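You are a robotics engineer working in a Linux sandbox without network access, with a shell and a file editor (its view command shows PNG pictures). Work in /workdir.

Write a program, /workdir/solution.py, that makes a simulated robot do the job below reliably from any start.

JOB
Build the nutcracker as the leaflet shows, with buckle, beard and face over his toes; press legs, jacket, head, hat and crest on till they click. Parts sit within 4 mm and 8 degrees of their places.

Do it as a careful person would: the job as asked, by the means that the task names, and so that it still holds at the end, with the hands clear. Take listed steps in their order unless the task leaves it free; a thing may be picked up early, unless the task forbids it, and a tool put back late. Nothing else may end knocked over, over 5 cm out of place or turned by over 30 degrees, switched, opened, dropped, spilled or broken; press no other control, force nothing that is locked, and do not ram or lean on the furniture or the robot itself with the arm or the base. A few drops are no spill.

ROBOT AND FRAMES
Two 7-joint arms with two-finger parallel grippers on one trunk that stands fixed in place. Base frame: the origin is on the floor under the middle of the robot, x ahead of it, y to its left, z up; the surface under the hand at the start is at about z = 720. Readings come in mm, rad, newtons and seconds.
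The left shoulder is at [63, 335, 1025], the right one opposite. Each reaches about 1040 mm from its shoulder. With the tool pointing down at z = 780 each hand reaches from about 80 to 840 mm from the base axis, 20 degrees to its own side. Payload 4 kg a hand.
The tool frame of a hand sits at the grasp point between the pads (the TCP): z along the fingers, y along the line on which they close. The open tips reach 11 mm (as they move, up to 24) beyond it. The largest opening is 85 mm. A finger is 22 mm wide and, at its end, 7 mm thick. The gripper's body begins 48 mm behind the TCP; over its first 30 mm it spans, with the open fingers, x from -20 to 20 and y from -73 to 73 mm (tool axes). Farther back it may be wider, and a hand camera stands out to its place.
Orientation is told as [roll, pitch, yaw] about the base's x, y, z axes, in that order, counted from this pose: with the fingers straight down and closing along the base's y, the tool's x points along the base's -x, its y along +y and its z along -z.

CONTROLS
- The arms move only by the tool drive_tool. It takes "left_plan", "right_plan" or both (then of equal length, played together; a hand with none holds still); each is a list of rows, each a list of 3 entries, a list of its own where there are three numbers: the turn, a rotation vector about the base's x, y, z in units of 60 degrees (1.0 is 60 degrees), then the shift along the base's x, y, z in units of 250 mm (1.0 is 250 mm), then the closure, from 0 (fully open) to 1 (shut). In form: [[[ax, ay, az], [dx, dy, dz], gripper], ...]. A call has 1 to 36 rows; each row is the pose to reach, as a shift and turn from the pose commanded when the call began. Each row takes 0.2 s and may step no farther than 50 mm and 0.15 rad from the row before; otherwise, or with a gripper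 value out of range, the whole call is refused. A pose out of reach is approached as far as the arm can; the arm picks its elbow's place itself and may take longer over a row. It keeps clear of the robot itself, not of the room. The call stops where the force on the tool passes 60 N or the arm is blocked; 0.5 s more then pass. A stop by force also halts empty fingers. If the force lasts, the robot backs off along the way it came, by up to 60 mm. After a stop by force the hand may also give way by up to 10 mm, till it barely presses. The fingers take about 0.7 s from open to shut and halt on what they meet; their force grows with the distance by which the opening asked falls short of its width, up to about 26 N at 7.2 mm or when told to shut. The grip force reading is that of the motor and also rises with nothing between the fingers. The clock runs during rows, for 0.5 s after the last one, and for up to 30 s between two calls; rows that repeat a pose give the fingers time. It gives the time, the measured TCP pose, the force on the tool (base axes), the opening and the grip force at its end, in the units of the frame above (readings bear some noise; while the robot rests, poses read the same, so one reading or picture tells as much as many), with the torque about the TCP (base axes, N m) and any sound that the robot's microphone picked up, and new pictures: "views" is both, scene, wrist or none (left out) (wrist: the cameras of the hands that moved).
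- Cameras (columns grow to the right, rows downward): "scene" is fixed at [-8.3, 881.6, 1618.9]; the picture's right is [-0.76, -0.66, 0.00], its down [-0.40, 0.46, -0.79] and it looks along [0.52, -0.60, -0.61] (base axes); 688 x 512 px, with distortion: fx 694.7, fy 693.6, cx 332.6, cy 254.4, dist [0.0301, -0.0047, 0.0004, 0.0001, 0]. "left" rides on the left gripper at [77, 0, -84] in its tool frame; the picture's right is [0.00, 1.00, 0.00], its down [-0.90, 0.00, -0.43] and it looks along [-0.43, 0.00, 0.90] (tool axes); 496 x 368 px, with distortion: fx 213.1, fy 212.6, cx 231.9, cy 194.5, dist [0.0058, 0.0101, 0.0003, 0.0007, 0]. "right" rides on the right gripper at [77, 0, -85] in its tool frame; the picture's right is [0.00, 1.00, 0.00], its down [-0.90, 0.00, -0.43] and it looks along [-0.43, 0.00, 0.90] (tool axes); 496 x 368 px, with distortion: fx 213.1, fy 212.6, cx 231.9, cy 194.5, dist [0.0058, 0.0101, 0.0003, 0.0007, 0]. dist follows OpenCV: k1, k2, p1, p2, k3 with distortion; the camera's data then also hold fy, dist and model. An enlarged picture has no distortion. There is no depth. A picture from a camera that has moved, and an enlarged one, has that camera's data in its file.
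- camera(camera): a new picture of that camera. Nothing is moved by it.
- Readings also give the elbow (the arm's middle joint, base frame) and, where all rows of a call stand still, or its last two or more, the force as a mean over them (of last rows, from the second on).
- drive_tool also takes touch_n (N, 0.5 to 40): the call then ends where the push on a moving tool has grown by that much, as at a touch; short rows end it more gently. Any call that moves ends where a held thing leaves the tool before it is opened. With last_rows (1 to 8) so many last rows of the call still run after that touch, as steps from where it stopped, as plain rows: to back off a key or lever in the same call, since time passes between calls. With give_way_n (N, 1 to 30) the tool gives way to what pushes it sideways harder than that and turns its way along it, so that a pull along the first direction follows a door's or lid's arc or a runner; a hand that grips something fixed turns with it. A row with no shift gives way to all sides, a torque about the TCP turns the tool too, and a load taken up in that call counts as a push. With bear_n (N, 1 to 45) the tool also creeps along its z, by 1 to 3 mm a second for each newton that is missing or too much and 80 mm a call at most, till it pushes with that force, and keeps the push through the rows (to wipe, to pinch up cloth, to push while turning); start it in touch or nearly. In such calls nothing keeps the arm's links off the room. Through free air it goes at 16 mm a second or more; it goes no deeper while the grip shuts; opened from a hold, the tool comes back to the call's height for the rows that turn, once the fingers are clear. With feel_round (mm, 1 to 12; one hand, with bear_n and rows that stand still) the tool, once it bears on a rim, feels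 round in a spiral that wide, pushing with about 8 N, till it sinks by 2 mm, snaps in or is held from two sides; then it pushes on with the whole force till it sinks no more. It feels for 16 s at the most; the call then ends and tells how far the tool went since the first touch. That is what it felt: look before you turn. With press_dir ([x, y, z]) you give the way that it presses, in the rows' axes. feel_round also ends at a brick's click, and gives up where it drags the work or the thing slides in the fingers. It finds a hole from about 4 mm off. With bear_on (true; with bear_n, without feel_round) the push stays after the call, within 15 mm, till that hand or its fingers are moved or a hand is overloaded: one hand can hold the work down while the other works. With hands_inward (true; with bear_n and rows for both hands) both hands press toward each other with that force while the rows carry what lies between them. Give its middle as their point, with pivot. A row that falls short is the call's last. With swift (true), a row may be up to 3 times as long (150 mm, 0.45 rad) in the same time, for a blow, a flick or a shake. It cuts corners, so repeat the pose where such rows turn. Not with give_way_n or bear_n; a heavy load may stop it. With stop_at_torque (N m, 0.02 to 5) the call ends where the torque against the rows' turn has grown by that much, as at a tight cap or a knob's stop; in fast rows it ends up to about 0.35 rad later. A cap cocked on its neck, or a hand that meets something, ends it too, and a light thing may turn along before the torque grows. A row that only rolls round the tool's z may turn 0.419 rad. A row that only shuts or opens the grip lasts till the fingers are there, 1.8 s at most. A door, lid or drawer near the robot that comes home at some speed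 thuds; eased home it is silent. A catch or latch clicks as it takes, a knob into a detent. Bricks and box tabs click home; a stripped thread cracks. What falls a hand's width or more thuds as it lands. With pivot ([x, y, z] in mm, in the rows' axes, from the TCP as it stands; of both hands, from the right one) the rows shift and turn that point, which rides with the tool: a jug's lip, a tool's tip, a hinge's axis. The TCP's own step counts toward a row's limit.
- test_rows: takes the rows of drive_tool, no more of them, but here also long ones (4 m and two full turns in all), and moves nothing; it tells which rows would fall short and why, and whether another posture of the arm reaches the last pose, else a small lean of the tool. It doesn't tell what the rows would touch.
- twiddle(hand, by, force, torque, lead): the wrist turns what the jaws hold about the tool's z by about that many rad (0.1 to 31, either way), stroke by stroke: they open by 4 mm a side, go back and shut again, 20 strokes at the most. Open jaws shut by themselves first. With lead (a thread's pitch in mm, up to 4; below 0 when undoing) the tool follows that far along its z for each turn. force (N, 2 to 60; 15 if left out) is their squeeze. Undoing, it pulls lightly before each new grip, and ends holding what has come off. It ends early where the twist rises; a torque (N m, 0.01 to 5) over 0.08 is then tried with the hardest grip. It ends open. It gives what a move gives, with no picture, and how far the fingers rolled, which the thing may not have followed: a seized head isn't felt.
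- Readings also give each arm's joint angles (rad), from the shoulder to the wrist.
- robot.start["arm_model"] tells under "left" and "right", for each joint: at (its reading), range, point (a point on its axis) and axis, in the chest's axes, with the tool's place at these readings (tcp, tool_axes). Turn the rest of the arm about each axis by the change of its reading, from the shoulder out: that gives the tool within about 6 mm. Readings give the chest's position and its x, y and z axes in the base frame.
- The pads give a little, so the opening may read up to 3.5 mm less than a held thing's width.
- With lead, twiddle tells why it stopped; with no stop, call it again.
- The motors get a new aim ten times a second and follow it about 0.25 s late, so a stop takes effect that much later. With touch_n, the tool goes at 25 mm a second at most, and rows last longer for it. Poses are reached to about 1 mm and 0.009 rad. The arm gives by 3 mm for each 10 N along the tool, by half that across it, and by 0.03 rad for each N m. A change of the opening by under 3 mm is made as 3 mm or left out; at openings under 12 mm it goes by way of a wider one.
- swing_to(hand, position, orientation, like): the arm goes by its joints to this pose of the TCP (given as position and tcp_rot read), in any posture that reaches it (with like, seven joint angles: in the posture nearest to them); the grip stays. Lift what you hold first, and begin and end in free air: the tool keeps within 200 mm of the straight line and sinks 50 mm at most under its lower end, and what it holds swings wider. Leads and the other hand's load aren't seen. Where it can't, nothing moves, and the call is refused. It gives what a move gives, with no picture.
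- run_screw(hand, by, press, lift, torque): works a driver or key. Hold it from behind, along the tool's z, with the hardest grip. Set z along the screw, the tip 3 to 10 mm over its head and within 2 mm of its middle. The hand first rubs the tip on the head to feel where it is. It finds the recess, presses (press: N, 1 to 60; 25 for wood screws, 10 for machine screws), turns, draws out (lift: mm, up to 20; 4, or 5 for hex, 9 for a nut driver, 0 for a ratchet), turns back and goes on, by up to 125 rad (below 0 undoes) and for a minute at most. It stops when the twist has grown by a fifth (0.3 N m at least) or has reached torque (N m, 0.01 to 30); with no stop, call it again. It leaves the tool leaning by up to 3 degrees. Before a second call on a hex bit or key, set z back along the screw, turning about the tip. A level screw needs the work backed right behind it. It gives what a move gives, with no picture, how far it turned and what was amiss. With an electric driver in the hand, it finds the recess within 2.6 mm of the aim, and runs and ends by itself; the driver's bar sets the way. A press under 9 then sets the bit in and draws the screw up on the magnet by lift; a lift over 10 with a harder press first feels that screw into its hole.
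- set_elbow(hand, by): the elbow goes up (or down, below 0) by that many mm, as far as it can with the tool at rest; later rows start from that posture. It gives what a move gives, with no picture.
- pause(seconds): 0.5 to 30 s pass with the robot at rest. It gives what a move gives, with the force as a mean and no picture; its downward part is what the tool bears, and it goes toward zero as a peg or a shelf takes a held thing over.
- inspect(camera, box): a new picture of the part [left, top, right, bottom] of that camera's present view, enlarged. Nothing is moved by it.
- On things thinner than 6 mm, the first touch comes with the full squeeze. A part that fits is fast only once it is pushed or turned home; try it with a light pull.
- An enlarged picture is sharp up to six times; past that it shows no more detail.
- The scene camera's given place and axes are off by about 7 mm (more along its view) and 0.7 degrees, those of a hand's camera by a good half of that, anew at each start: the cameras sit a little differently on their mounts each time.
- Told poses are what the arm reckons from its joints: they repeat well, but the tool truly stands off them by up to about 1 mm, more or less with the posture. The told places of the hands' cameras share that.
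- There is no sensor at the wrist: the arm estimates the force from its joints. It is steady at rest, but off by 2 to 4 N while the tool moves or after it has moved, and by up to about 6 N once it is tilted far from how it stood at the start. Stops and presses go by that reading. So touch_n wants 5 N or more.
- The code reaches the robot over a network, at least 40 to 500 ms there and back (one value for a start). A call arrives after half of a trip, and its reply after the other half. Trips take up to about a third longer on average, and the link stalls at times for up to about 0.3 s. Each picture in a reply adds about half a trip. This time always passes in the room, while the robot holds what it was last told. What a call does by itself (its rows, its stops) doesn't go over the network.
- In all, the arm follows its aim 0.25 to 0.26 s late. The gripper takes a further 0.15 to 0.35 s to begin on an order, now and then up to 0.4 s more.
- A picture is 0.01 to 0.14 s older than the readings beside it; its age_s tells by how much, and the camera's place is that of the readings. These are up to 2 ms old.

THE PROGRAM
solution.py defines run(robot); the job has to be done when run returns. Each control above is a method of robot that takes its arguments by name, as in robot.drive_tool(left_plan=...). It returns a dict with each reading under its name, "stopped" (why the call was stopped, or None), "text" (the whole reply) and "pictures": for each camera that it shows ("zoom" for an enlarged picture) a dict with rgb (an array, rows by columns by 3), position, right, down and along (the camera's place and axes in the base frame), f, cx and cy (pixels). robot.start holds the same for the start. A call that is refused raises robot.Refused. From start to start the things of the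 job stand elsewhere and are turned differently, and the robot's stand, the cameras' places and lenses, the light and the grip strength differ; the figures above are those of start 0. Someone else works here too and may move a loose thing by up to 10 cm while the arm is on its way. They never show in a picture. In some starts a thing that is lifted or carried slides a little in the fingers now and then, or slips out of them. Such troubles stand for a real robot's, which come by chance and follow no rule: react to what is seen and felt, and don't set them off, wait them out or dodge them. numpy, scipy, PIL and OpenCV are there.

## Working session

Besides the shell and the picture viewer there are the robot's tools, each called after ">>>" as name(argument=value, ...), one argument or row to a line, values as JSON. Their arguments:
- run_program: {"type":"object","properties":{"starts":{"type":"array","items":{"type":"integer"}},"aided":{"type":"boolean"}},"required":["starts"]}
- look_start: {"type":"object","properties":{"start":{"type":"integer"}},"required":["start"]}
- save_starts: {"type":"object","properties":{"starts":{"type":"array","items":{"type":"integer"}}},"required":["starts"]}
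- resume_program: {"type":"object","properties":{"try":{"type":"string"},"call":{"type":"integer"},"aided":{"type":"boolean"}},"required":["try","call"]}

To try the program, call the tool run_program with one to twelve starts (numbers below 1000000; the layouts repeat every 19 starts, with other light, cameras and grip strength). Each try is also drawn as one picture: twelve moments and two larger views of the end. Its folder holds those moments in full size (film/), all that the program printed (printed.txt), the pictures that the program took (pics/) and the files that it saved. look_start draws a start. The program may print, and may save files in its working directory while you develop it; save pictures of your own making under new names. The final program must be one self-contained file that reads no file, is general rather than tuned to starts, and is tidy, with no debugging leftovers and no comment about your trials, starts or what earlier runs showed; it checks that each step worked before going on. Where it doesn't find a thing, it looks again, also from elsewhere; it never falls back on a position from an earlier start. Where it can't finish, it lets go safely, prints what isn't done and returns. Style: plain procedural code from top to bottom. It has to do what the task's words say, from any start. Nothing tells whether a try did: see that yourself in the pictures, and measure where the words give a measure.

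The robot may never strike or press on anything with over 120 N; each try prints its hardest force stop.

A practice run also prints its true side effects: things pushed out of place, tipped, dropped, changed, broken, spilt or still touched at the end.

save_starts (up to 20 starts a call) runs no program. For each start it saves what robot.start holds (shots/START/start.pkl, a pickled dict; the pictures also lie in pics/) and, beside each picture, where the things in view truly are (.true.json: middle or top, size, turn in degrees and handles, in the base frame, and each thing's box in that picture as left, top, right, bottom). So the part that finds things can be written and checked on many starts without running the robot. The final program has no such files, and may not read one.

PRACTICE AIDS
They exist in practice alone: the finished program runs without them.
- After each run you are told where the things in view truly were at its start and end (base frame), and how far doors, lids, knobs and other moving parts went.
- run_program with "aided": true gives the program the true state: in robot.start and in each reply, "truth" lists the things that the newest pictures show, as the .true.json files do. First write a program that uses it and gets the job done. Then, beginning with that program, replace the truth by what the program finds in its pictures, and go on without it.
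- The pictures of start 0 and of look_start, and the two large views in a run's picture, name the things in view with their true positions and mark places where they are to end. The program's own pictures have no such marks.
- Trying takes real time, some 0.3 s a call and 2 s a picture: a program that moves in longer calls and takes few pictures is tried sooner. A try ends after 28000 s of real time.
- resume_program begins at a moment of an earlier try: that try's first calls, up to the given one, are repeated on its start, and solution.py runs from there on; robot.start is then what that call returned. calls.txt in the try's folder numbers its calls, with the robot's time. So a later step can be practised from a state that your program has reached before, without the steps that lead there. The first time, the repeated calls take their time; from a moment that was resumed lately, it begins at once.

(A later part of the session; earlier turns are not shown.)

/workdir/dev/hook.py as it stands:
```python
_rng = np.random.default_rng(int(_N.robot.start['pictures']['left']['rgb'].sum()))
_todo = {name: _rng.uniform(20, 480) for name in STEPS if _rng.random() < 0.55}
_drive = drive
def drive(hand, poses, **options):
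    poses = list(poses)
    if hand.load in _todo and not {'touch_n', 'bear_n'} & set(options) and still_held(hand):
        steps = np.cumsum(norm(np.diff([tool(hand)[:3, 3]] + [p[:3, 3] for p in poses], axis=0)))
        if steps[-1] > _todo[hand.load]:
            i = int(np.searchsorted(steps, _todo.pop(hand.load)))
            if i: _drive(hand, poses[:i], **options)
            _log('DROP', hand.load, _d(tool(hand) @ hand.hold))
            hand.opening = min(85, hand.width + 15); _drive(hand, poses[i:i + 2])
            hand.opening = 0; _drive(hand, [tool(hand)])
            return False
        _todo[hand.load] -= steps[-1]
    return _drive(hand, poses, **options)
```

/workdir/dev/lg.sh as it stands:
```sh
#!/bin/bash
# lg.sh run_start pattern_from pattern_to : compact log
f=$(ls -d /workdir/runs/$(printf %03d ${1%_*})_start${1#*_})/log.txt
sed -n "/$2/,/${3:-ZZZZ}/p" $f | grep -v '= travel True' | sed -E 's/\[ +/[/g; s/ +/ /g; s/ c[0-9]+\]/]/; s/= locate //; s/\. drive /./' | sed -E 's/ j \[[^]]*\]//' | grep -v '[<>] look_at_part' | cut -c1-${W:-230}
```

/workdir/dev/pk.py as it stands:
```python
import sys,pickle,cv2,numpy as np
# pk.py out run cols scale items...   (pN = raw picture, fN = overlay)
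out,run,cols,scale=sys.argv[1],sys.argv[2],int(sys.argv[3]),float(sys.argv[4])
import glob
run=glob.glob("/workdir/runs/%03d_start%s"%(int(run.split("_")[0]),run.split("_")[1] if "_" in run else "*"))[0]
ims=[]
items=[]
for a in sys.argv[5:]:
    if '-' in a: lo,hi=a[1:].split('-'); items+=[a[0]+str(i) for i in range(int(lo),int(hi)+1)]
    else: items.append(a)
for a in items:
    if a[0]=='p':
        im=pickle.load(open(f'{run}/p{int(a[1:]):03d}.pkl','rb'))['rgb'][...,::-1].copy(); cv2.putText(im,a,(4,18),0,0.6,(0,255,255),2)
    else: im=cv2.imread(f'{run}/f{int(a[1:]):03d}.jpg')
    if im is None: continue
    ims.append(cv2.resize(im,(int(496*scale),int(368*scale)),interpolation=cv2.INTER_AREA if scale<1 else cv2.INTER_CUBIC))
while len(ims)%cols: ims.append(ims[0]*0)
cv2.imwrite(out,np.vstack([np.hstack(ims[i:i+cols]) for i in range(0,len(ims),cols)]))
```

```bash
cd /workdir && rm dev/hook.py; python3 dev/an.py 38; grep -h DROP runs/038_*/log.txt | cut -c1-100; W=150 dev/lg.sh 38_302 'DROP leg 1' | head -60
```

```text
038_start300 init:search leg2:noroute unsteady search belt:thud noroute slip search jacket:thud+ noroute slip search
038_start301 leg1:noroute slip search leg2:noroute unsteady belt:thud noroute slip search arm2:thud noroute slip search head:thud noroute slip search staff:noplace
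038_start302 leg1:noroute slip leg2:thud+ noroute slip search noplan search
038_start303 leg1:noroute slip search leg2:thud noroute slip search skirt:thud noroute slip search STOP noroute slip blocked noplan+ swing
038_start304 skirt:unsteady jacket:noroute slip search arm1:noroute slip search noplan+
038_start305 leg1:noroute slip search jacket:noroute slip search arm1:noroute slip search+ unsteady arm2:push+ head:thud noroute slip search noplan bump+ blocked+++++ noload unsteady blocked++ noload unsteady noload unsteady noload unsteady noload unsteady noload unsteady blocked+++++
038_start306 init:search+ skirt:thud noroute slip search unsteady+ STOP slip search
038_start307 leg2:noroute slip search noplan+
[128 t173 c43]    DROP leg 2 [612.6  42.7 780.5][ 0.1 -0.1 62.5]
[200 t299 c65]    DROP belt [695.7 216.3 875.4][   0.1   -0.1 -104.4]
[250 t386 c83]    DROP jacket [585.3 -40.1 906.2][   0.1   -0.  -100.4]
[75 t102 c32]    DROP leg 1 [589.2 277.9 777.7][  -0.1    0.  -170.9]
[124 t165 c39]    DROP leg 2 [599.1 226.6 780.2][ -0.1   0.3 164.6]
[181 t266 c58]    DROP belt [663.4 247.2 893.9][ 0.2 -0.  -7. ]
[299 t456 c93]    DROP arm 2 [781.2 451.5 883.6][-0.3  2.5 75.2]
[383 t627 c143]    DROP head [632.5 -77.8 826.7][-0.2 -0.2 -9.5]
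[73 t108 c31]    DROP leg 1 [570.2 349.1 768. ][ -0.1   0.1 174. ]
[119 t173 c36]    DROP leg 2 [580.8 102.  804.1][  -0.2    0.3 -111. ]
[78 t103 c33]    DROP leg 1 [637.3 168.1 793.1][ 0.   0.1 88.2]
[124 t162 c39]    DROP leg 2 [680.8 304.1 811.1][ -0.2   0.4 166.9]
[168 t228 c51]    DROP skirt [603.1  35.4 836.2][ 0.4 -0.4 59.5]
[170 t313 c66]    DROP jacket [ 642.2 -284.5  782.4]zyz[ -94.5   81.4 -170.3]
[239 t461 c99]    DROP arm 1 [676.7 280.  907.1][  -2.     2.6 -127. ]
[78 t109 c34]    DROP leg 1 [615.9 219.1 780.3][  0.1  -0.2 128.3]
[195 t295 c74]    DROP jacket [ 705.8 -194.3  809.2]zyz[ 130.    86.9 -175. ]
[261 t413 c102]    DROP arm 1 [692.3 416.9 893.6][  1.    4.3 -80.1]
[467 t918 c350]    DROP head [647.4 -30.6 937.7]zyz[ 160.4   57.3 -140.9]
[164 t259 c51]    DROP skirt [624.7 -96.8 845.8][ -0.2  -0.4 -11.4]
[110 t149 c38]    DROP leg 2 [674.9 134.  778. ][ 0.  -0.2 63. ]
[73 t108] DROP leg 1 [570.2 349.1 768. ][-0.1 0.1 174. ]
[74 t108] .l 2 [568.9 350.1 879.6] F [-1.1 -0.2 -0.9] gap 39.5 
[75 t110] .l 1 [568.9 350.1 879.5] F [-1.2 -0.1 -0.8] gap 0.0 
[75 t112] = travel False left
[75 t112] > lose left
The leg 1 slipped out of the left hand.
[76 t112] .l 1 [568.9 350.1 879.5] F [-1.2 -0.1 -0.9] gap 85.1 
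[77 t113] . pause l 0 {'seconds': 2} [568.9 350.1 879.5] F [-1.2 -0.1 -0.9] gap 85.1 
[78 t116] f23 p27 leg q0.98 e0.97 c0.99 n3 [570.4 349.7 740.4][-0. 0.2 173.8] ERR [-0.7 -0.3 -0.1] yaw -0 tilt 0/0
[78 t116] = plan leg 1 left w25.1 lean0 tilt 5 at [569.5 349.8 806.9] goal 19 end [625.7 125.8 743.8][0. 0. 174.5]
[78 t116] > take leg 1
[80 t116] .l 7 [563.3 350.2 872.1] F [-0.3 1. 0.8] gap 39.1 
[81 t119] f24 p28 leg q0.97 e0.97 c0.98 n3 [570.3 349.7 740.4][0. 0.1 177.7] ERR [-0.8 -0.2 -0.1] yaw -0 tilt 0/0
[82 t119] .l 17 {'touch_n': 10} [569.3 349.9 806.6] F [-0.5 1. 0. ] gap 39.1 
[83 t124] f25 p29 leg q0.94 e0.94 c0.94 n3 [570.4 349.8 740.5][0. 0.2 172.8] ERR [-0.8 -0.1 0. ] yaw -0 tilt 0/0
[84 t124] .l 1 [569.4 350. 807. ] F [-0.6 1.1 0.3] gap 24.3 
[85 t125] .l 6 [569.2 350. 834.9] F [-0.7 -0.6 -1.1] gap 24.3 
[86 t127] f26 p30 leg q0.92 e0.95 c0.88 n1 [570.1 349.8 768.3][-0. 0.1 173.8] ERR [-1. -0.2 -0.2] yaw -0 tilt 0/0
[86 t127] = look_at_load True hold [5.3 0.2 -66.4][0.1 -5.2 -0. ]
[86 t127] = plan leg 1 left w24.3 lean0 tilt 5 at [624.9 126. 810.4] goal 19 end [625.7 125.8 743.8][0. 0. 174.5]
[86 t127] > put_on left leg 1
[88 t127] .l 9 [590.3 129.5 848.2] F [-0.5 1.1 -0.1] gap 24.3 
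[88 t131] > holds_steady left
[89 t131] f27 p31 leg q0.94 e0.96 c0.91 n1 [591.3 129.2 781.5][-0. 0.1 174.2] ERR [-0.7 -0.8 -1. ] yaw 0 tilt 0/0
[89 t131] = look_at_load True hold [5.1 0.2 -66.5][-0. -5.2 -0.1]
[89 t131] < holds_steady True
[90 t131] f28 p32 plinth+ q0.86 e0.82 c0.92 n5 [630.8 139.4 720. ][0. -0. -110.6] ERR [-1.2 -0.6 0.5] yaw -1 tilt 0/0
[90 t131] = measure_figure [625.7 125.8 744. ][0.1 0.1 174.4]
[92 t131] .l 5 [624.9 125.9 830. ] F [-0.8 0. -1.1] gap 24.3 
[92 t134] > holds_steady left
[93 t134] f29 p33 leg q0.92 e0.94 c0.90 n1 [625.3 125.5 763.6][0.3 -0. 174.6] ERR [-1.6 -0.3 -0.9] yaw -0 tilt 0/0
[93 t134] = look_at_load True hold [5.3 0.1 -66.2][0. -5. -0.1]
[93 t134] < holds_steady True
[94 t134] .l 2 [624.9 126. 828.3] F [-1.5 0. 0.6] gap 24.3 
[95 t135] .l 9 {'touch_n': 7.5} [625.1 126.3 820.4] F [-1.2 0.8 0.4] gap 24.3 ["stopped in row 7 (left hand): the force on the tool changed by as much
[96 t137] .l 14 {'bear_n': 9} [626. 126.3 811. ] F [-1.3 1. 8.5] gap 24.3 
[97 t141] .l 2 [625.7 126.5 811.2] F [0.5 0.3 1.4] gap 24.3 
[98 t142] .l 8 {'bear_n': 22} [626.2 126.4 809.9] F [-7.3 3.4 22. ] gap 24.3 ['heard: snap']
[99 t144] .l 2 [625.5 126.4 810.1] F [-0.7 -0.4 2.7] gap 24.3 
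[100 t146] .l 2 [625.5 126.4 810.1] F [-0.8 -0.8 0.1] gap 24.3 
[101 t147] .l 1 [625.7 126.4 810.1] F [-1.3 0.2 1.8] gap 38.4 
[102 t148] .l 8 [619.6 127.2 874. ] F [-1.6 0.1 0.5] gap 38.4 
[102 t150] < put_on on
[102 t150] > make_sure left leg 1
[103 t150] f30 p34 leg q0.96 e0.95 c0.96 n1 [625.8 125.9 743.8][0.1 0.1 -110.6] ERR [-1.3 -1.1 -0.7] yaw 0 tilt 0/0
[103 t150] = look_at_place [625.8 125.9 743.8][0.1 0.1 -110.6] high -0.2 right True
[103 t150] < make_sure True
[103 t150] > fit_part leg 2
[103 t150] = plan leg 2 left w25.1 lean0 tilt 0 at [630.3 344.1 806.8] goal 0 end [636. 152.9 744. ][0. 0. -110.6]
[103 t150] > take leg 2
[105 t150] .l 5 [629.6 344.5 871.8] F [-0.7 0.2 0.8] gap 38.4 
[106 t154] f31 p35 leg q0.93 e0.93 c0.93 n3 [630.1 343.4 740.2][0. 0.2 167.7] ERR [-1. -0.6 -0.3] yaw -0 tilt 0/0
[107 t154] .l 16 {'touch_n': 10} [630.5 343. 806.8] F [-1.2 -0.6 0.7] gap 38.4 
[108 t158] f32 p36 leg q0.95 e0.96 c0.94 n3 [630.5 343.4 740.3][0.1 0.2 -179.7] ERR [-0.7 -0.6 -0.2] yaw 0 tilt 0/0
[109 t158] .l 1 [630.6 343. 807.2] F [-1.1 -0.4 1. ] gap 24.3 
[110 t160] .l 6 [630.4 343.2 835.2] F [-1.4 0.2 0.6] gap 24.3 
[111 t162] f33 p37 leg q0.93 e0.96 c0.89 n1 [630.1 343.6 768.3][-0.5 0.2 173.4] ERR [-1.1 -0.7 -0.2] yaw 0 tilt 1/1
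[111 t162] = look_at_load True hold [0.5 -0.4 -66.9][-0.5 0.1 -0.5]
[111 t162] = plan leg 2 left w24.3 lean0 tilt 0 at [636. 153.6 810.8] goal 0 end [636. 152.9 744. ][0. 0. -110.6]
[111 t162] > put_on left leg 2
```

```bash
cd /workdir && W=150 dev/lg.sh 38_302 'DROP leg 2' | grep -v "holds_steady\|look_at_load" | head -42; python3 dev/pk.py /tmp/a.png 38_302 4 0.6 p38 p39 p40 p41 p42 p43 p44 p45
```

```text
[119 t173] DROP leg 2 [580.8 102. 804.1][-0.2 0.3 -111. ]
[120 t173] .l 2 [565.7 107.6 881.9] F [-0.8 0.1 0.1] gap 39.5 ['heard: thud']
[121 t175] .l 1 [565.7 107.6 881.8] F [-0.8 0.1 0.2] gap 0.0 ['heard: thud']
[121 t177] = travel False left
[121 t177] > lose left
The leg 2 slipped out of the left hand.
[122 t177] .l 1 [565.7 107.6 881.8] F [-0.7 0.1 0.1] gap 85.1 
[123 t179] . pause l 0 {'seconds': 2} [565.7 107.6 881.8] F [-0.6 0.1 0.2] gap 85.1 
[123 t181] > search_for leg 2
[125 t181] .l 7 [540.2 80. 1025.5] F [-0.9 -0.8 -0.4] gap 85.1 
[126 t184] > find leg 2
[127 t184] f38 p41 leg 2+ q0.35 e0.19 c0.86 n38 [531.6 286.4 732. ]zyz[59.9 88.6 6.5] 
[127 t184] < find False
[127 t184] > park left
[129 t184] .l 10 [430.3 600.6 999.6] F [-0.9 1.2 0.3] gap 85.1 
[131 t188] .r 10 [538.8 -79.7 1024.7] F [-0.4 -0.9 0.6] gap 85.1 
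[132 t192] > find leg 2
[133 t192] f39 p43 leg 2+ q0.34 e0.18 c0.85 n38 [505.3 329.6 754. ]zyz[-4.9 90. 31.5] 
[133 t192] < find False
[133 t192] > park right
[135 t192] .r 10 [430.4 -600.9 1000.1] F [-0.7 0.4 1.4] gap 85.1 
[137 t196] .l 7 [574.8 300.1 1024.7] F [-1.7 0.4 1. ] gap 85.1 
[138 t198] > find leg 2
[139 t198] f40 p45 leg 2+ q0.64 e0.57 c0.74 n38 [625. 130.2 744. ][0.9 -0.5 3.2] 
[139 t198] f41 p45 leg q0.72 e0.65 c0.85 n100 [623.6 133.3 747.4][1.2 6.3 -70.1] ERR [-2.7 1.9 2.7] yaw -0 tilt 6/0
[139 t198] < find True
[139 t198] = plan None
[139 t198] = plan leg 2 left w25.1 lean0 tilt 6 at [624.9 125.3 819.5] goal 0 end [636.4 153. 744. ][0. 0. -110.5]
[139 t198] > take leg 2
[141 t198] .l 6 [626. 118.2 884.3] F [-0.7 0. -0.4] gap 34.0 
[142 t222] f42 p46 leg q0.87 e0.82 c0.93 n3 [625.2 126.9 747.2][-1.7 -2.2 168.3] ERR [-0.6 -1.6 2.6] yaw 0 tilt 3/0
[143 t222] .l 16 {'touch_n': 10} [627.5 124.1 819.8] F [-1.4 0.6 0.5] gap 34.0 
[144 t226] f43 p47 leg q0.87 e0.85 c0.89 n3 [625.8 125.9 746.8][-0.2 -2.3 158.2] ERR [0.2 -1.8 2.3] yaw 0 tilt 2/0
[145 t226] .l 2 [628.8 124.8 819.6] F [0. 1.3 0.1] gap 34.0 
[146 t228] .l 1 [628.9 125.1 819.7] F [0. 2.1 0.7] gap 24.3 
[147 t229] .l 6 [628.3 124.2 847.5] F [-0.5 0.2 -7.3] gap 24.3 
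[148 t231] f44 p48 leg q0.84 e0.85 c0.83 n1 [625.4 124.7 774.3][0.4 -1.7 155.2] ERR [0.6 -1.6 2.8] yaw 0 tilt 2/0
[148 t231] f45 p48 leg q0.90 e0.95 c0.84 n170 [625.3 124.7 771.6][0.4 -0. 155.1] ERR [-0.6 -1. 0.1] yaw 0 tilt 0/0
[148 t231] = plan leg 2 left w24.3 lean0 tilt 2 at [637.2 155.9 820. ] goal 0 end [636.4 153. 744. ][0. 0. -110.5]
[148 t231] > put_on left leg 2
[150 t231] .l 21 [612.8 90.9 857.7] F [-0.9 0.5 -6.3] gap 24.3 
[151 t237] f46 p49 leg q0.86 e0.93 c0.73 n1 [611.1 88.7 781.7][-0.3 0.2 -110.8] ERR [-0.7 -0.5 -0.8] yaw 0 tilt 0/0
```

View /tmp/a.png

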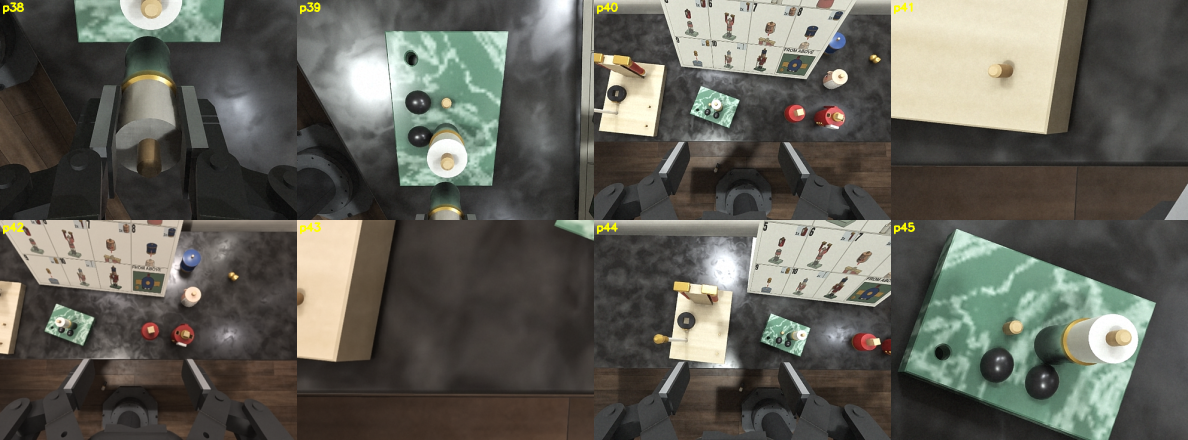

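```bash
cd /workdir && W=150 dev/lg.sh 38_300 'DROP leg 2' 'fit_part skirt' | grep -v "holds_steady\|look_at_load" | head -36; echo; W=160 dev/lg.sh 38_306 'DROP skirt' | grep -v "holds_steady\|look_at_load\|> find\|< find" | head -52
```

```text
[128 t173] DROP leg 2 [612.6 42.7 780.5][0.1 -0.1 62.5]
[129 t173] .l 2 [634.1 31.9 831.4] F [0. 0.4 -1.4] gap 38.9 
[130 t174] .l 1 [634.1 31.9 831.6] F [0.1 0.4 -1.2] gap 24.4 
[130 t176] = travel False left
[130 t176] = plan leg 2 left w23.9 lean0 tilt 5 at [634.5 30.8 811.6] goal 0 end [634.3 31.4 744.2][0. 0. -117.5]
[130 t176] > put_on left leg 2
[132 t176] .l 23 [572.6 -12.6 851.6] F [0.9 -0.1 -0.3] gap 24.8 
[133 t182] .l 8 [602. -31.6 849.9] F [-0.9 -0.4 -0.6] gap 24.4 
[134 t184] f46 p52 leg q0.38 e0.40 c0.37 n1 [601.5 -30.8 782.4][-0.3 -0.1 -117.5] ERR [3.7 -1.8 19.9] yaw 0 tilt 0/12
[134 t184] f47 p52 leg q0.47 e0.37 c0.65 n170 [596. -38.1 765.1][-1.5 -9.7 -117.4] ERR [1.9 -3.7 2. ] yaw -0 tilt 10/12
[134 t184] f48 p52 leg q0.85 e0.86 c0.84 n96 [590.8 -24.5 766. ][-11.3 -2.3 -117.3] ERR [0.5 2.3 2.7] yaw -0 tilt 12/12
[134 t184] = plan leg 2 left w23.9 lean0 tilt 13 at [629. 28.9 829. ] goal 0 end [634.3 31.4 744.2][0. 0. -117.5]
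[134 t184] > put_on left leg 2
[136 t184] .l 11 [598.6 -33.4 866.9] F [0.8 -0.1 -1.2] gap 24.8 
[137 t189] f49 p53 leg q0.85 e0.88 c0.80 n1 [603.5 -31.5 781.6][-0.1 -0.1 -117.5] ERR [0.6 1.6 2.1] yaw -0 tilt 0/0
[137 t189] f50 p53 leg q0.86 e0.91 c0.80 n170 [603.5 -31.9 779.6][-0.1 0.3 -117.4] ERR [0.5 0.8 0.1] yaw -0 tilt 0/0
[137 t189] f51 p53 leg q0.88 e0.92 c0.81 n96 [603.5 -32.1 778.8][-0.1 0.5 -106.4] ERR [0.5 0.5 -0.7] yaw -0 tilt 1/0
[138 t189] f52 p54 plinth+ q0.38 e0.27 c0.65 n5 [617.6 26.5 720.1][-0. -0. -120.8] ERR [18.6 -9.5 0.6] yaw -21 tilt 0/0
[138 t189] = measure_figure False
[138 t189] > search_for plinth
[138 t189] > park left
[140 t189] .l 22 [430.1 599.6 999.6] F [0.7 -0.9 -0.6] gap 24.8 
[142 t196] .r 10 [540. -79.7 1025.6] F [-0.5 -1.5 0.7] gap 85.3 
[143 t200] > find plinth
[144 t200] f53 p56 plinth+ q0.87 e0.81 c0.98 n73 [600.7 35.6 720.8][0.2 0.1 -100.6] ERR [1.7 -0.4 1.3] yaw -1 tilt 0/0
[144 t200] < find True
[144 t200] = plan leg 2 left w23.9 lean0 tilt 13 at [606.6 54.3 830.1] goal 13 end [603.4 49.8 744.8][0. 0. 94.4]
[144 t200] > put_on left leg 2
[144 t200] > park right
[146 t200] .r 10 [429.5 -600. 999.6] F [0.2 -0.7 -0.2] gap 85.3 
[148 t205] .l 15 [603.2 88.8 868.6] F [1.8 0.4 -0.5] gap 24.8 
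[149 t209] f54 p57 leg q0.89 e0.92 c0.86 n1 [600.8 85.5 782.8][0. 0.2 94.1] ERR [0.8 -0.3 2.3] yaw 0 tilt 0/1
[150 t209] f55 p58 plinth+ q0.89 e0.86 c0.93 n5 [600. 36.4 720.2][-0. -0.1 -100.5] ERR [1. 0.4 0.7] yaw -0 tilt 0/0
[150 t209] = measure_figure [602.6 50.6 744.1][0. 0. 94.5]
[152 t209] .l 6 [604.2 54.1 849.3] F [0.3 0.2 -0.7] gap 24.8 
[153 t212] f56 p59 leg q0.91 e0.92 c0.89 n1 [601.3 51.3 763. ][0.2 0.1 94.4] ERR [0.4 0.4 0.5] yaw 0 tilt 0/0

[164 t259] DROP skirt [624.7 -96.8 845.8][-0.2 -0.4 -11.4]
[165 t259] .r 2 [606.6 -44.3 905.1] F [0.6 0.4 -1.9] gap 32.8 ['heard: thud']
[166 t261] .r 1 [606.6 -44.3 905.1] F [0.6 0.4 -1.8] gap 0.0 
[166 t263] = travel False right
[166 t263] > lose right
The skirt slipped out of the right hand.
[167 t263] .r 1 [606.6 -44.3 905.1] F [0.7 0.3 -1.7] gap 85.3 
[168 t265] . pause l 0 {'seconds': 2} [429.8 599.9 1000.1] F [1.6 0.9 0.5] gap 38.5 
[168 t268] > search_for skirt
[170 t268] .r 5 [540. -80.1 1024.7] F [1.7 0.8 -0.8] gap 85.3 
[172 t270] f55 p61 skirt+ q0.94 e0.97 c0.81 n154 [610.5 -51.9 744.4][-0.1 -0. 68.1] ERR [-0.6 0.2 -0.1] yaw 0 tilt 0/0
[172 t270] = plan skirt right w18.0 lean0 tilt 12 at [608.9 -55.3 802.9] goal 1 end [648.3 -31.7 812.3][0. 0. -40.1]
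[172 t270] > take skirt
[174 t270] .r 9 [603.8 -67.8 866.9] F [-0.2 -1.6 -0.7] gap 32.4 
[175 t276] f56 p62 skirt q0.96 e0.98 c0.81 n3 [609.6 -51.8 744.4][0.1 0.1 67.9] ERR [-1.4 0.2 -0.1] yaw -0 tilt 0/0
[175 t276] f57 p62 skirt q0.96 e0.98 c0.81 n12 [609.6 -51.8 744.4][0.1 0.1 67.9] ERR [-1.4 0.2 -0.1] yaw -0 tilt 0/0
[176 t276] .r 16 {'touch_n': 10} [608.7 -55.2 802.7] F [1. -0.7 -3.3] gap 32.4 
[177 t281] f58 p63 skirt q0.94 e0.96 c0.92 n3 [609.7 -51.4 744.5][0.1 0.2 67.9] ERR [-1.2 0.7 0. ] yaw -0 tilt 0/0
[178 t281] .r 1 [608.8 -55.3 803.2] F [0.5 -0.2 -2.9] gap 18.0 
[179 t284] .r 6 [608.1 -55.8 830.7] F [-1.5 -0.2 -1.9] gap 18.0 
[180 t286] f59 p64 skirt q0.93 e0.96 c0.85 n1 [608.6 -51.8 772.3][0.2 0.4 67.8] ERR [-1.2 0.3 0.8] yaw -0 tilt 1/0
[180 t286] = plan skirt right w18.0 lean0 tilt 12 at [644.5 -29.5 870.7] goal 1 end [648.3 -31.7 812.3][0. 0. -40.1]
[180 t286] > put_on right skirt
[182 t286] .r 22 [635.8 -74.8 911.7] F [-0.3 -0.4 -1.2] gap 18.0 
[183 t292] .r 19 [698.7 -73.9 906.6] F [-1.5 -3.3 -1.7] gap 18.0 
[184 t297] f60 p65 skirt q0.61 e0.50 c0.82 n1 [701.7 -75.6 847.4][0.1 -0.4 -40.1] ERR [-1.5 1.5 6.9] yaw -0 tilt 0/4
[184 t297] f61 p65 skirt q0.94 e0.97 c0.88 n170 [704. -79. 841.1][0. -4.1 -40.1] ERR [-0.4 -0.9 0.6] yaw -0 tilt 4/4
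[184 t297] = plan skirt right w18.0 lean0 tilt 9 at [646.6 -29.6 878.2] goal 1 end [648.3 -31.7 812.3][0. 0. -40.1]
[184 t297] > put_on right skirt
[186 t297] .r 3 [699.8 -74.3 913.9] F [0.2 -1.5 -2.5] gap 18.0 
[187 t300] f62 p66 skirt q0.92 e0.96 c0.86 n1 [701.3 -76.3 848.2][0.2 0.1 -40.1] ERR [-0.7 -0.4 0.7] yaw -0 tilt 0/0
[188 t300] f63 p67 plinth+ q0.92 e0.90 c0.96 n5 [647.9 -31.2 721.2][0. -0. 140.3] ERR [-1.1 -0.2 1.7] yaw -1 tilt 0/0
[188 t300] = measure_figure [648. -31.2 813.3][-0.1 0.1 -39.6]
[190 t300] .r 6 [647. -28.8 897.4] F [0.5 0. -2.1] gap 17.6 
[191 t304] f64 p68 skirt q0.52 e0.41 c0.72 n1 [646.9 -29.8 831. ][-0.6 0.3 -39.7] ERR [-0.8 0.3 7.5] yaw -1 tilt 1/3
[191 t304] f65 p68 skirt q0.88 e0.93 c0.82 n170 [646.7 -29.9 824.6][-0.4 2.7 -39.6] ERR [-0.2 -0.5 1.1] yaw -1 tilt 3/3
[191 t304] = plan skirt right w18.0 lean0 tilt 11 at [645.2 -28.3 885.9] goal 1 end [647.9 -31.2 813.2][0. 0. -39.7]
[191 t304] > put_on right skirt
[193 t304] .r 6 [698.6 -73.4 922.1] F [-0.1 -0.7 -1.9] gap 17.6 
[194 t308] f66 p69 skirt q0.89 e0.94 c0.82 n1 [701.8 -76.1 849.5][0.1 -0.2 -39.4] ERR [-0.4 -0.1 1. ] yaw -0 tilt 0/0
[195 t308] f67 p70 plinth+ q0.94 e0.91 c0.98 n5 [648.1 -31.1 721.4][0. -0.1 140.3] ERR [-0.9 -0.1 1.9] yaw -1 tilt 0/0
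[195 t308] = measure_figure [648.3 -31.1 813.4][-0. 0.1 -39.7]
[197 t308] .r 6 [646. -28.2 903.3] F [-1.3 -0.9 -1.8] gap 17.3 
[198 t312] f68 p71 skirt q0.86 e0.90 c0.81 n1 [646.4 -29.8 831.2][-0.7 2.1 -39.6] ERR [-0.6 -0.2 0.7] yaw 0 tilt 2/4
[199 t312] .r 2 [645. -29.1 900.9] F [-0.5 -0.8 -1.5] gap 17.3 
[200 t314] .r 8 {'touch_n': 7.5} [645.2 -27.5 899.4] F [-0.5 0.8 0.3] gap 0.0 ["stopped in row 6 (right hand): the force on the tool changed by as much as was a
[201 t316] .r 14 {'bear_n': 9} [645.9 -26.5 899.1] F [-0.7 -0.5 9.3] gap 0.0 
[202 t320] .r 2 [645.1 -28.5 899.5] F [-1.2 -0.4 1.6] gap 0.0 
[203 t321] .r 2 [645.1 -29.4 899.3] F [-0.7 -1. -1.1] gap 0.0 ['stopped in row 2 (right hand): the held thing left the tool; the commanded pose is now the measu
[203 t323] > lose right
The skirt slipped out of the right hand.
[204 t323] .r 1 [645.2 -29.6 899.4] F [-0.6 -0.9 -1.2] gap 85.3 
```

```bash
cd /workdir && cat dev/t_state.py; W=160 dev/lg.sh 38_304 'DROP arm 1' | grep "^\[.*f[0-9]\|plan"; W=160 dev/lg.sh 38_307 'DROP leg 2' | grep "^\[.*f[0-9]\|plan";  W=160 dev/lg.sh 38_303 'DROP skirt' | grep -v "holds_steady\|look_at_load\|> find\|< find" | head -40
```

```text
import sys,pickle,time,warnings; warnings.simplefilter('ignore'); sys.path.insert(0,'/workdir'); sys.path.insert(0,'/workdir/dev')
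import main as M
from main import *
SPARE=14
np.set_printoptions(precision=1,suppress=True,linewidth=200)
def load_state(run,part):
    r,s=run.split('_'); begin(Bag(start=pickle.load(open(f'/workdir/shots/{int(s)%19}/start.pkl','rb'))))
    call,job,hands=pickle.load(open(f'/workdir/runs/{int(r):03d}_start{s}/state_{part}.pkl','rb'))
    vars(JOB).update(job)
    for h in hands: vars(HANDS[h]).update(hands[h])
def takes(name,top=6):
    g=grips_of(kind_of(name)); cloud=obstacles(name); rows=[]
    for hand in HANDS.values():
        for st in turned_copies(name,JOB.poses[name]):
            P=st@g.pose; e=effort(hand,P)
            for i in np.flatnonzero(np.isfinite(e)):
                if above_table(P[i],hand_boxes(g.width[i]))<1.3: continue
                room=min(clearance(hand,np.array([P[i],shift(25*UP)@P[i]]),g.width[i],cloud).min(),clearance(hand,np.array([P[i]@shift(0,0,-f) for f in (0,30,60)]),min(85,g.width[i]+SPARE),cloud).min())
                rb=min(box_distance(np.array([P[i]@shift(0,0,-f) for f in (0,30,60)]+[shift(25*UP)@P[i]]),hand_boxes(min(85,g.width[i]+SPARE)),cloud.points))
                rows.append((rb,room,hand.name,g.width[i],g.dislike[i],g.lean[i],e[i],posture(hand,P[i]).stretch,P[i][:3,2],P[i][:3,1]))
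    rows.sort(key=lambda r:-r[0]); print(name,len(g.pose),'grips',len(rows),'reachable',sum(r[1]>1 for r in rows),'free')
    for r in rows[:top]: print('  box %.1f room %.1f %s w%.0f dis%.1f lean%d eff%.1f str%.0f'%r[:8],(r[8]*100).round(),(r[9]*100).round())
def why(name,pose,gap):
    out=[]
    for other in JOB.poses:
        if other==name: continue
        pts=np.float32(apply(JOB.poses[other],model_of(other).skin))
        for k,b in enumerate(hand_boxes(gap)):
            d=box_distance(pose[None],b[None],pts)[0]
            if d<9: out.append(f'{other}/b{k}:{d:.1f}')
    return out
[244 t470] f89 p79 arm q0.41 e0.48 c0.32 n3 [746.4 328.7 830.4][1.1 2.5 -96.6] ERR [-14.7 -50.8 0.6] yaw -180 tilt 3/3
[244 t470] f90 p79 arm q0.32 e0.20 c0.64 n195 [797.8 340.1 760. ]zyz[17.1 88.1 1.4] ERR [2.5 -51.1 -36.2] yaw -30 tilt 88/3
[248 t474] f91 p81 arm 1+ q0.76 e0.69 c0.88 n193 [730.5 161.2 731.2]zyz[-20.3 89.2 89.8] 
[248 t474] f92 p81 arm q0.76 e0.70 c0.85 n100 [728.8 163.3 739.3]zyz[-20.6 83.5 90.9] ERR [-1.6 1.6 5.3] yaw 0 tilt 83/89
[248 t474] = plan None
[248 t474] = plan None
[118 t160] f37 p42 leg 2+ q0.87 e0.82 c0.95 n38 [727.6 96.7 730.9]zyz[-97.1 88.1 3.3] 
[118 t160] = plan None
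[118 t160] = plan None
[168 t228] DROP skirt [603.1 35.4 836.2][0.4 -0.4 59.5]
[169 t228] .l 2 [607.4 50.3 896.4] F [-0.4 -1.2 -0.8] gap 32.8 ['heard: thud']
[170 t229] .l 1 [607.4 50.3 895.1] F [-0.8 -1.1 -0.6] gap 0.0 
[170 t230] = travel False left
[170 t230] > lose left
The skirt slipped out of the left hand.
[171 t230] .l 1 [607.4 50.3 895.2] F [-1. -1.2 -0.8] gap 85.2 
[172 t232] . pause l 0 {'seconds': 2} [607.4 50.3 895.2] F [-0.9 -1.2 -0.7] gap 85.2 
[173 t235] f57 p55 skirt q0.01 e0.05 c0.00 n3 [607.5 -29.3 719.8][0.3 -0.1 9.4] ERR [1.4 -77.4 -0.7] yaw 24 tilt 0/0
[173 t235] f58 p55 skirt q0.00 e0.03 c0.00 n156 [596.6 -42.6 757.5]zyz[61.9 126.5 4.1] ERR [0.3 -72.5 -3.6] yaw -20 tilt 126/0
[173 t235] > search_for skirt
[175 t235] .l 4 [540.3 79.7 1024.9] F [-1. -0.7 -1.2] gap 85.2 
[177 t237] f59 p57 skirt+ q0.98 e0.97 c1.00 n154 [605.6 47.3 720.6][-0.2 0. 75.5] ERR [-0.4 -0.6 0.1] yaw 0 tilt 0/0
[177 t237] = plan skirt left w18.0 lean0 tilt 0 at [605.4 47.4 776.5] goal 0 end [651.5 158.5 812.1][0. 0. 163.3]
[177 t237] > take skirt
[179 t237] .l 9 [605. 47.9 841.5] F [0. 0.8 -0.5] gap 32.0 
[180 t241] f60 p58 skirt q0.97 e0.98 c0.97 n3 [605.6 47.4 720.3][-0.2 -0.2 75.2] ERR [-0.5 -0.7 -0.2] yaw 0 tilt 0/0
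[180 t241] f61 p58 skirt q0.97 e0.98 c0.97 n12 [605.6 47.4 720.3][-0.2 -0.2 75.2] ERR [-0.5 -0.7 -0.2] yaw 0 tilt 0/0
[181 t241] .l 17 {'touch_n': 10} [605.9 47.3 776.9] F [-0.6 0.4 1.4] gap 32.0 
[182 t246] f62 p59 skirt q0.96 e0.98 c0.93 n3 [605.9 47.2 720. ][-0.2 -0.3 75.2] ERR [-0.2 -1. -0.5] yaw 0 tilt 0/0
[183 t246] .l 1 [606. 47.3 777.2] F [-0.5 0.4 1.6] gap 18.0 
[184 t247] .l 6 [605.8 46.8 804.8] F [-1.5 0. -0.2] gap 18.0 
[185 t249] f63 p60 skirt q0.95 e0.98 c0.84 n1 [605.1 47.3 747.7][0. -0.3 75.2] ERR [-0.9 0.1 0.2] yaw -1 tilt 0/0
[185 t249] = plan skirt left w18.0 lean0 tilt 0 at [651.7 159.2 869.2] goal 0 end [651.5 158.5 812.1][0. 0. 163.3]
[185 t249] > put_on left skirt
[187 t249] .l 19 [603.9 52.9 896.1] F [-0.5 0. -1.8] gap 0.0 ['stopped in row 5 (left hand): the held thing left the tool; the commanded pose is now the measure
[187 t251] = travel False left
[187 t251] > lose left
The skirt slipped out of the left hand.
[188 t251] .l 1 [604. 53.1 896.1] F [-0.6 -0.2 -1.4] gap 85.2 
[189 t253] . pause l 0 {'seconds': 2} [604. 53.1 896.1] F [-0.3 -0.4 -1.5] gap 85.2 
[190 t256] f64 p61 skirt q0.24 e0.16 c0.44 n3 [593.3 34. 720. ][-0.2 -0.3 74.7] ERR [-13.8 6.9 1.5] yaw -15 tilt 0/106
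[190 t256] f65 p61 skirt q0.53 e0.45 c0.69 n156 [629.1 20.8 751. ]zyz[146.7 101.7 33.5] ERR [1.2 7.5 1.8] yaw -16 tilt 102/106
[190 t256] f66 p61 skirt q0.93 e0.93 c0.93 n100 [627.5 15. 750.6]zyz[150.5 106.1 -9.4] ERR [-0.8 0. -0.4] yaw 1 tilt 106/106
[190 t256] = plan skirt right w18.0 lean0 tilt 19 at [586.9 34.2 758.1] goal 1 end [651.5 158.5 812.1][0. 0. -16.7]
[190 t256] > take skirt
[190 t256] > park left
[192 t256] .l 10 [429.5 600.2 999.5] F [-1.5 -0.7 -1.6] gap 85.2 
[194 t262] .r 11 [565.8 34.2 819.7] F [-1. 1.4 -0.1] gap 32.4 
[195 t265] f67 p62 skirt q0.90 e0.89 c0.92 n3 [627.8 16.1 751.2]zyz[150.8 106.3 -98.9] ERR [-0.6 1.1 0.1] yaw -27 tilt 106/106
```

```bash
cd /workdir && W=160 dev/lg.sh 38_303 'f67 p62' | grep -v "holds_steady\|> find\|< find" | sed -n 2,48p; W=140 dev/lg.sh 38_305 'DROP head' | grep  "f[0-9]* p\|plan\|touch_n': 10" | head -30
```

```text
[195 t265] f68 p62 skirt q0.90 e0.89 c0.92 n147 [627.8 16.1 751.2]zyz[150.8 106.3 -98.9] ERR [-0.6 1.1 0.1] yaw -27 tilt 106/106
[196 t265] .r 16 {'touch_n': 10} [587.1 35.3 758. ] F [-1. 0.7 -0.4] gap 32.4 
[197 t270] f69 p63 skirt q0.89 e0.86 c0.94 n3 [627.8 16.2 751.7]zyz[150.8 106.4 -98.6] ERR [-0.6 1.1 0.5] yaw -27 tilt 106/106
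[198 t270] .r 1 [587. 35. 759.1] F [-1.5 0.6 -0.3] gap 18.0 
[199 t271] .r 6 [587.8 35.3 786.7] F [-0.9 1. -0.3] gap 18.0 
[200 t273] f70 p64 skirt q0.88 e0.86 c0.89 n1 [628.4 16.1 779.6]zyz[150.7 106.4 -98.7] ERR [-0.9 1.1 0.4] yaw -27 tilt 106/106
[200 t273] = look_at_load True hold [-41. -0.1 -19.7]zyz[0. 90. -89.5]
[200 t273] = plan skirt right w18.0 lean0 tilt 90 at [645.6 139.7 853.1] goal 1 end [651.5 158.5 812.1][0. 0. -16.7]
[200 t273] > put_on right skirt
[202 t273] .r 23 [645.4 139. 888.5] F [0.3 0.4 0.3] gap 18.0 
[203 t279] f71 p65 skirt q0.76 e0.74 c0.79 n1 [651.7 160. 847.2][2. 0.1 -16.5] ERR [0.5 -0.8 0.7] yaw 0 tilt 2/3
[203 t279] f72 p65 skirt q0.85 e0.86 c0.83 n170 [652.2 161.5 848.4][3.1 -0. -16.3] ERR [0.8 0.2 1.9] yaw 1 tilt 3/3
[203 t279] f73 p65 skirt q0.85 e0.86 c0.84 n96 [652.2 161.7 848.5][3.1 0.2 -23.6] ERR [0.8 0.4 2. ] yaw -7 tilt 3/3
[203 t279] = look_at_load True hold [-40.3 0.1 -23.2]zyz[0.1 87.4 -89.2]
[204 t279] f74 p66 plinth+ q0.87 e0.90 c0.82 n5 [653.2 158.8 721.6][0. 0.1 164.8] ERR [1.2 -0.2 2.1] yaw 2 tilt 0/0
[204 t279] = measure_figure [653. 158.7 813.6][-0. -0.3 -15.7]
[206 t279] .r 5 [646.6 138.7 872.8] F [-0.2 -0.4 -0.1] gap 18.0 
[207 t282] f75 p67 skirt q0.87 e0.88 c0.85 n1 [652.7 158.9 831.5][-0.1 -0.6 -15.7] ERR [0.4 1. 2. ] yaw 0 tilt 1/0
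[207 t282] = look_at_load True hold [-40.3 0.3 -23. ]zyz[0.2 87.4 -89.2]
[208 t282] .r 2 [646.5 138.6 870.7] F [-0.7 -0.8 0.2] gap 18.0 
[209 t283] .r 8 {'touch_n': 7.5} [646.9 138.1 866.4] F [-1.3 -1. 1. ] gap 18.0 ["stopped in row 6 (right hand): the force on the tool changed by as much as was 
[210 t285] .r 14 {'bear_n': 9} [648.1 138.3 866.4] F [0.2 2.2 9. ] gap 18.0 
[211 t288] .r 2 [647.9 138.3 866.6] F [0.8 2.2 2.7] gap 18.0 
[212 t289] .r 2 [647.4 137.9 866.5] F [1.1 1.6 2.2] gap 18.0 
[213 t290] .r 3 [646.4 138.9 871.9] F [-0.2 0.5 -0.2] gap 18.0 
[213 t292] < put_on blocked
[213 t292] = plan None
[213 t292] = plan None
[213 t292] > put_aside right
[213 t292] < put_aside False
Stopped: no grip takes the skirt to its place. Not done: skirt, belt, jacket, arm 1, arm 2, head, hat, crest, staff.
[213 t292] > put_aside right
[213 t292] < put_aside False
There is no safe place to leave the skirt.
[213 t292] > park right
[215 t292] .r 24 [430.1 -600.3 1000.3] F [0.9 1.6 -1.5] gap 18.0 
[216 t300] . swing r 0 {'hand': 'right', 'position': [430.0, -600.0, 1000.0], 'orientation': [0.0, 0.0872664625997166, 3.141592653589793], 'like': [-0.7, 0.3, 0
[216 t307] > park left
[218 t307] .l 3 [429.7 599.5 999.7] F [-1.1 -0.5 -0.7] gap 85.2 
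[477 t931] f214 p133 head+ q0.78 e0.74 c0.85 n613 [720.3 41.9 744.1]zyz[78. 89.4 -145.2] ERR [0.2 0.1 -0.5] yaw -1 tilt 89/90
[477 t931] f215 p133 head q0.74 e0.73 c0.76 n100 [718.8 41. 746.8]zyz[77.5 89.4 118.5] ERR [-0.3 -0.9 -0.7] yaw 180 tilt 89/90
[477 t931] = plan None
[477 t931] = plan head right w48.2 lean0 tilt 27 at [721.5 59.4 756.7] goal None end [626.9 -200.6 744. ]zyz[105. 89.5 -145.2]
[480 t957] f216 p134 head q0.78 e0.77 c0.79 n3 [720.7 42.3 744.3]zyz[78.2 89.5 -144.8] ERR [0.5 0.6 -0.3] yaw -0 tilt 89/90
[480 t957] f217 p134 head q0.75 e0.73 c0.79 n579 [720.5 42.5 744. ]zyz[77.7 89.6 154.4] ERR [0.4 0.8 -2.6] yaw -179 tilt 90/90
[480 t957] f218 p134 head q0.74 e0.73 c0.75 n100 [719.9 42.1 746.9]zyz[77.5 91.7 145.9] ERR [0.1 0.3 -1. ] yaw 177 tilt 92/90
[481 t957] .r 17 {'touch_n': 10} [720.5 57.6 763.2] F [0.4 -3.2 -1.6] gap 57.1 ["stopped in row 17 (right hand): the force on the tool chang
[482 t970] = plan head right w48.2 lean0 tilt 16 at [721.9 63.2 759. ] goal None end [626.9 -200.6 744. ]zyz[105. 89.5 -145.6]
[486 t989] f219 p135 head q0.79 e0.75 c0.87 n3 [720.6 42.4 744.1]zyz[78.3 89.3 -144.5] ERR [1.4 0.7 -0.4] yaw -1 tilt 89/90
[486 t989] f220 p135 head q0.79 e0.74 c0.87 n579 [720.4 42.5 744.1]zyz[78. 89.2 -144.8] ERR [1.4 0.7 -0.4] yaw -1 tilt 89/90
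[486 t989] f221 p135 head q0.78 e0.72 c0.87 n100 [720. 42.4 744.4]zyz[77.3 89.1 -148.3] ERR [1.2 0.6 -0.2] yaw -2 tilt 89/90
[487 t989] .r 16 {'touch_n': 10} [722.3 61.4 766.5] F [0.6 -2.5 -2.1] gap 57.1 ["stopped in row 16 (right hand): the force on the tool chang
[488 t1002] = plan head left w48.2 lean0 tilt 16 at [722. 63. 759.3] goal None end [626.3 256.3 744. ]zyz[45. 89.5 -144.8]
[493 t1023] f222 p136 head q0.78 e0.73 c0.86 n3 [720.4 41.7 743.9]zyz[77.9 89.1 -141.8] ERR [1.4 -0.1 -0.4] yaw -1 tilt 89/90
[493 t1023] f223 p136 head q0.78 e0.73 c0.86 n579 [720.5 41.6 743.9]zyz[78. 89.1 -141.8] ERR [1.4 -0.1 -0.5] yaw -1 tilt 89/90
[493 t1023] f224 p136 head q0.78 e0.75 c0.84 n100 [721.2 41.7 743.4]zyz[79.1 88.9 129. ] ERR [2. -0. -3.6] yaw -178 tilt 89/90
[494 t1023] .l 16 {'touch_n': 10} [722. 60.5 764.1] F [-0.3 2.3 7.2] gap 58.0 
[495 t1034] f225 p137 head q0.72 e0.65 c0.86 n3 [720.7 41.6 743.5]zyz[77.6 89.2 -142. ] ERR [1.9 -0.2 -0.9] yaw -1 tilt 89/90
[502 t1042] f226 p138 head q0.68 e0.59 c0.83 n1 [722.8 48.2 753.5]zyz[77.5 88.8 -141.1] ERR [1.1 -0.7 -0.7] yaw -1 tilt 89/90
[502 t1042] f227 p138 head q0.69 e0.60 c0.85 n170 [723.2 49. 752.7]zyz[77.5 88.9 -140.7] ERR [1.4 0.2 -1.6] yaw -1 tilt 89/90
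[502 t1042] f228 p138 head q0.69 e0.60 c0.86 n96 [723.3 50.1 753.1]zyz[77.5 91.1 -136.3] ERR [1.6 1.3 -2. ] yaw 2 tilt 91/90
[502 t1042] = plan head left w48.1 lean0 tilt 15 at [645.3 282.7 759.1] goal None end [638.1 300.6 744. ]zyz[-75. 89.5 -142. ]
[506 t1064] f229 p139 head q0.70 e0.61 c0.85 n1 [637.8 298.7 769.3]zyz[-74.6 89.8 -141.9] ERR [-1.7 0.6 -1.4] yaw -1 tilt 90/91
[506 t1064] f230 p139 head q0.70 e0.62 c0.85 n170 [638.1 298. 767.8]zyz[-75.4 87.8 -142.1] ERR [-1.7 -0.2 -2. ] yaw -4 tilt 88/91
[506 t1064] f231 p139 head q0.72 e0.64 c0.87 n96 [638.3 297.6 769.1]zyz[-76.1 90.7 -136.7] ERR [-1.9 -0.8 -1.9] yaw -1 tilt 91/91
[511 t1073] = plan head left w48.0 lean0 tilt 7 at [647.3 272.1 755.9] goal 0 end [658.7 147.4 916.3][0. 0. -89.]
[514 t1075] f232 p140 head q0.81 e0.78 c0.84 n3 [637.3 300.4 744.1]zyz[-74.9 89.5 -146.9] ERR [-1.2 0.3 -1.6] yaw 0 tilt 90/90
[514 t1075] f233 p140 head q0.81 e0.78 c0.84 n579 [637.4 300.4 744.1]zyz[-75. 89.5 -147.1] ERR [-1.2 0.3 -1.6] yaw 0 tilt 90/90
[514 t1075] f234 p140 head q0.77 e0.75 c0.79 n100 [637.2 300.5 744.4]zyz[-74.6 89.5 146.5] ERR [-1.1 0.4 -3.5] yaw -178 tilt 89/90
```

```bash
cd /workdir && W=150 dev/lg.sh 38_305 'f234 p140' | grep  "f[0-9]* p\|plan\|touch_n\|put_on\|bear" | sed -n 2,18p; python3 dev/pk.py /tmp/a.png 38_305 4 0.6 p133 f214 f216 f219 f232 f237 f239 f243
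```

```text
[515 t1075] .l 16 {'touch_n': 10} [647.7 271.6 755.5] F [-0.1 1.5 1.1] gap 57.7 
[516 t1085] f235 p141 head q0.76 e0.72 c0.82 n3 [637. 300.6 743.6]zyz[-75.1 89.4 -146.6] ERR [-1.6 0.4 -2.1] yaw -0 tilt 89/90
[520 t1090] f236 p142 head q0.75 e0.71 c0.81 n1 [636.3 299.5 771.4]zyz[-74.5 89.6 -146.8] ERR [-1.1 0.4 -1.4] yaw -0 tilt 90/91
[520 t1090] f237 p142 head q0.74 e0.70 c0.81 n170 [636.3 299.4 771.1]zyz[-74.7 89.6 -147. ] ERR [-1.1 0.3 -1.6] yaw -0 tilt 90/91
[520 t1090] f238 p142 head q0.77 e0.73 c0.83 n96 [636.2 299.2 771.1]zyz[-74.7 90. -137.4] ERR [-1.4 0. -1.6] yaw 0 tilt 90/91
[520 t1090] = plan head left w47.6 lean0 tilt 90 at [649. 138.5 945.6] goal 0 end [658.7 147.4 916.3][0. 0. -89.]
[520 t1090] > put_on left head
[524 t1102] f239 p143 head q0.68 e0.66 c0.70 n1 [657.7 148. 973.7][0. 0.2 -89. ] ERR [1.8 0.9 1.2] yaw -11 tilt 0/1
[524 t1102] f240 p143 head q0.68 e0.67 c0.70 n170 [656.8 147.5 974. ][-1.9 -1.5 -89.3] ERR [1.7 1.2 1.6] yaw -11 tilt 2/1
[524 t1102] f241 p143 head q0.69 e0.70 c0.67 n96 [657.2 147.9 973.4][-0.3 0.4 -75.8] ERR [1.4 0.2 0.9] yaw 2 tilt 0/1
[525 t1102] f242 p144 plinth+ q0.85 e0.91 c0.76 n5 [659.2 146. 720.7][0. -0.1 -88.4] ERR [1.2 -2. 1.2] yaw 1 tilt 0/0
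[528 t1106] f243 p145 head q0.65 e0.63 c0.68 n1 [659.7 146.5 936. ][0.1 -0.2 -88.3] ERR [2.7 0.5 0.5] yaw -11 tilt 0/2
[528 t1106] f244 p145 head q0.65 e0.63 c0.68 n170 [659.7 146.3 936. ][0.3 -0.6 -88. ] ERR [2.6 0.5 0.5] yaw -11 tilt 1/2
[528 t1106] f245 p145 head q0.66 e0.66 c0.68 n96 [659.3 146. 936.5][-0.8 -2.3 -91.4] ERR [2.8 1.1 1. ] yaw -14 tilt 2/2
[530 t1109] .l 8 {'touch_n': 7.5} [650.9 138.9 957.3] F [5.5 4.6 -1.2] gap 47.6 ["stopped in row 7 (left hand): the force on the tool changed by as mu
[531 t1111] .l 14 {'bear_n': 9} [650.9 138.9 956.8] F [3.9 5.9 10.4] gap 47.6 
[534 t1118] < put_on blocked
```

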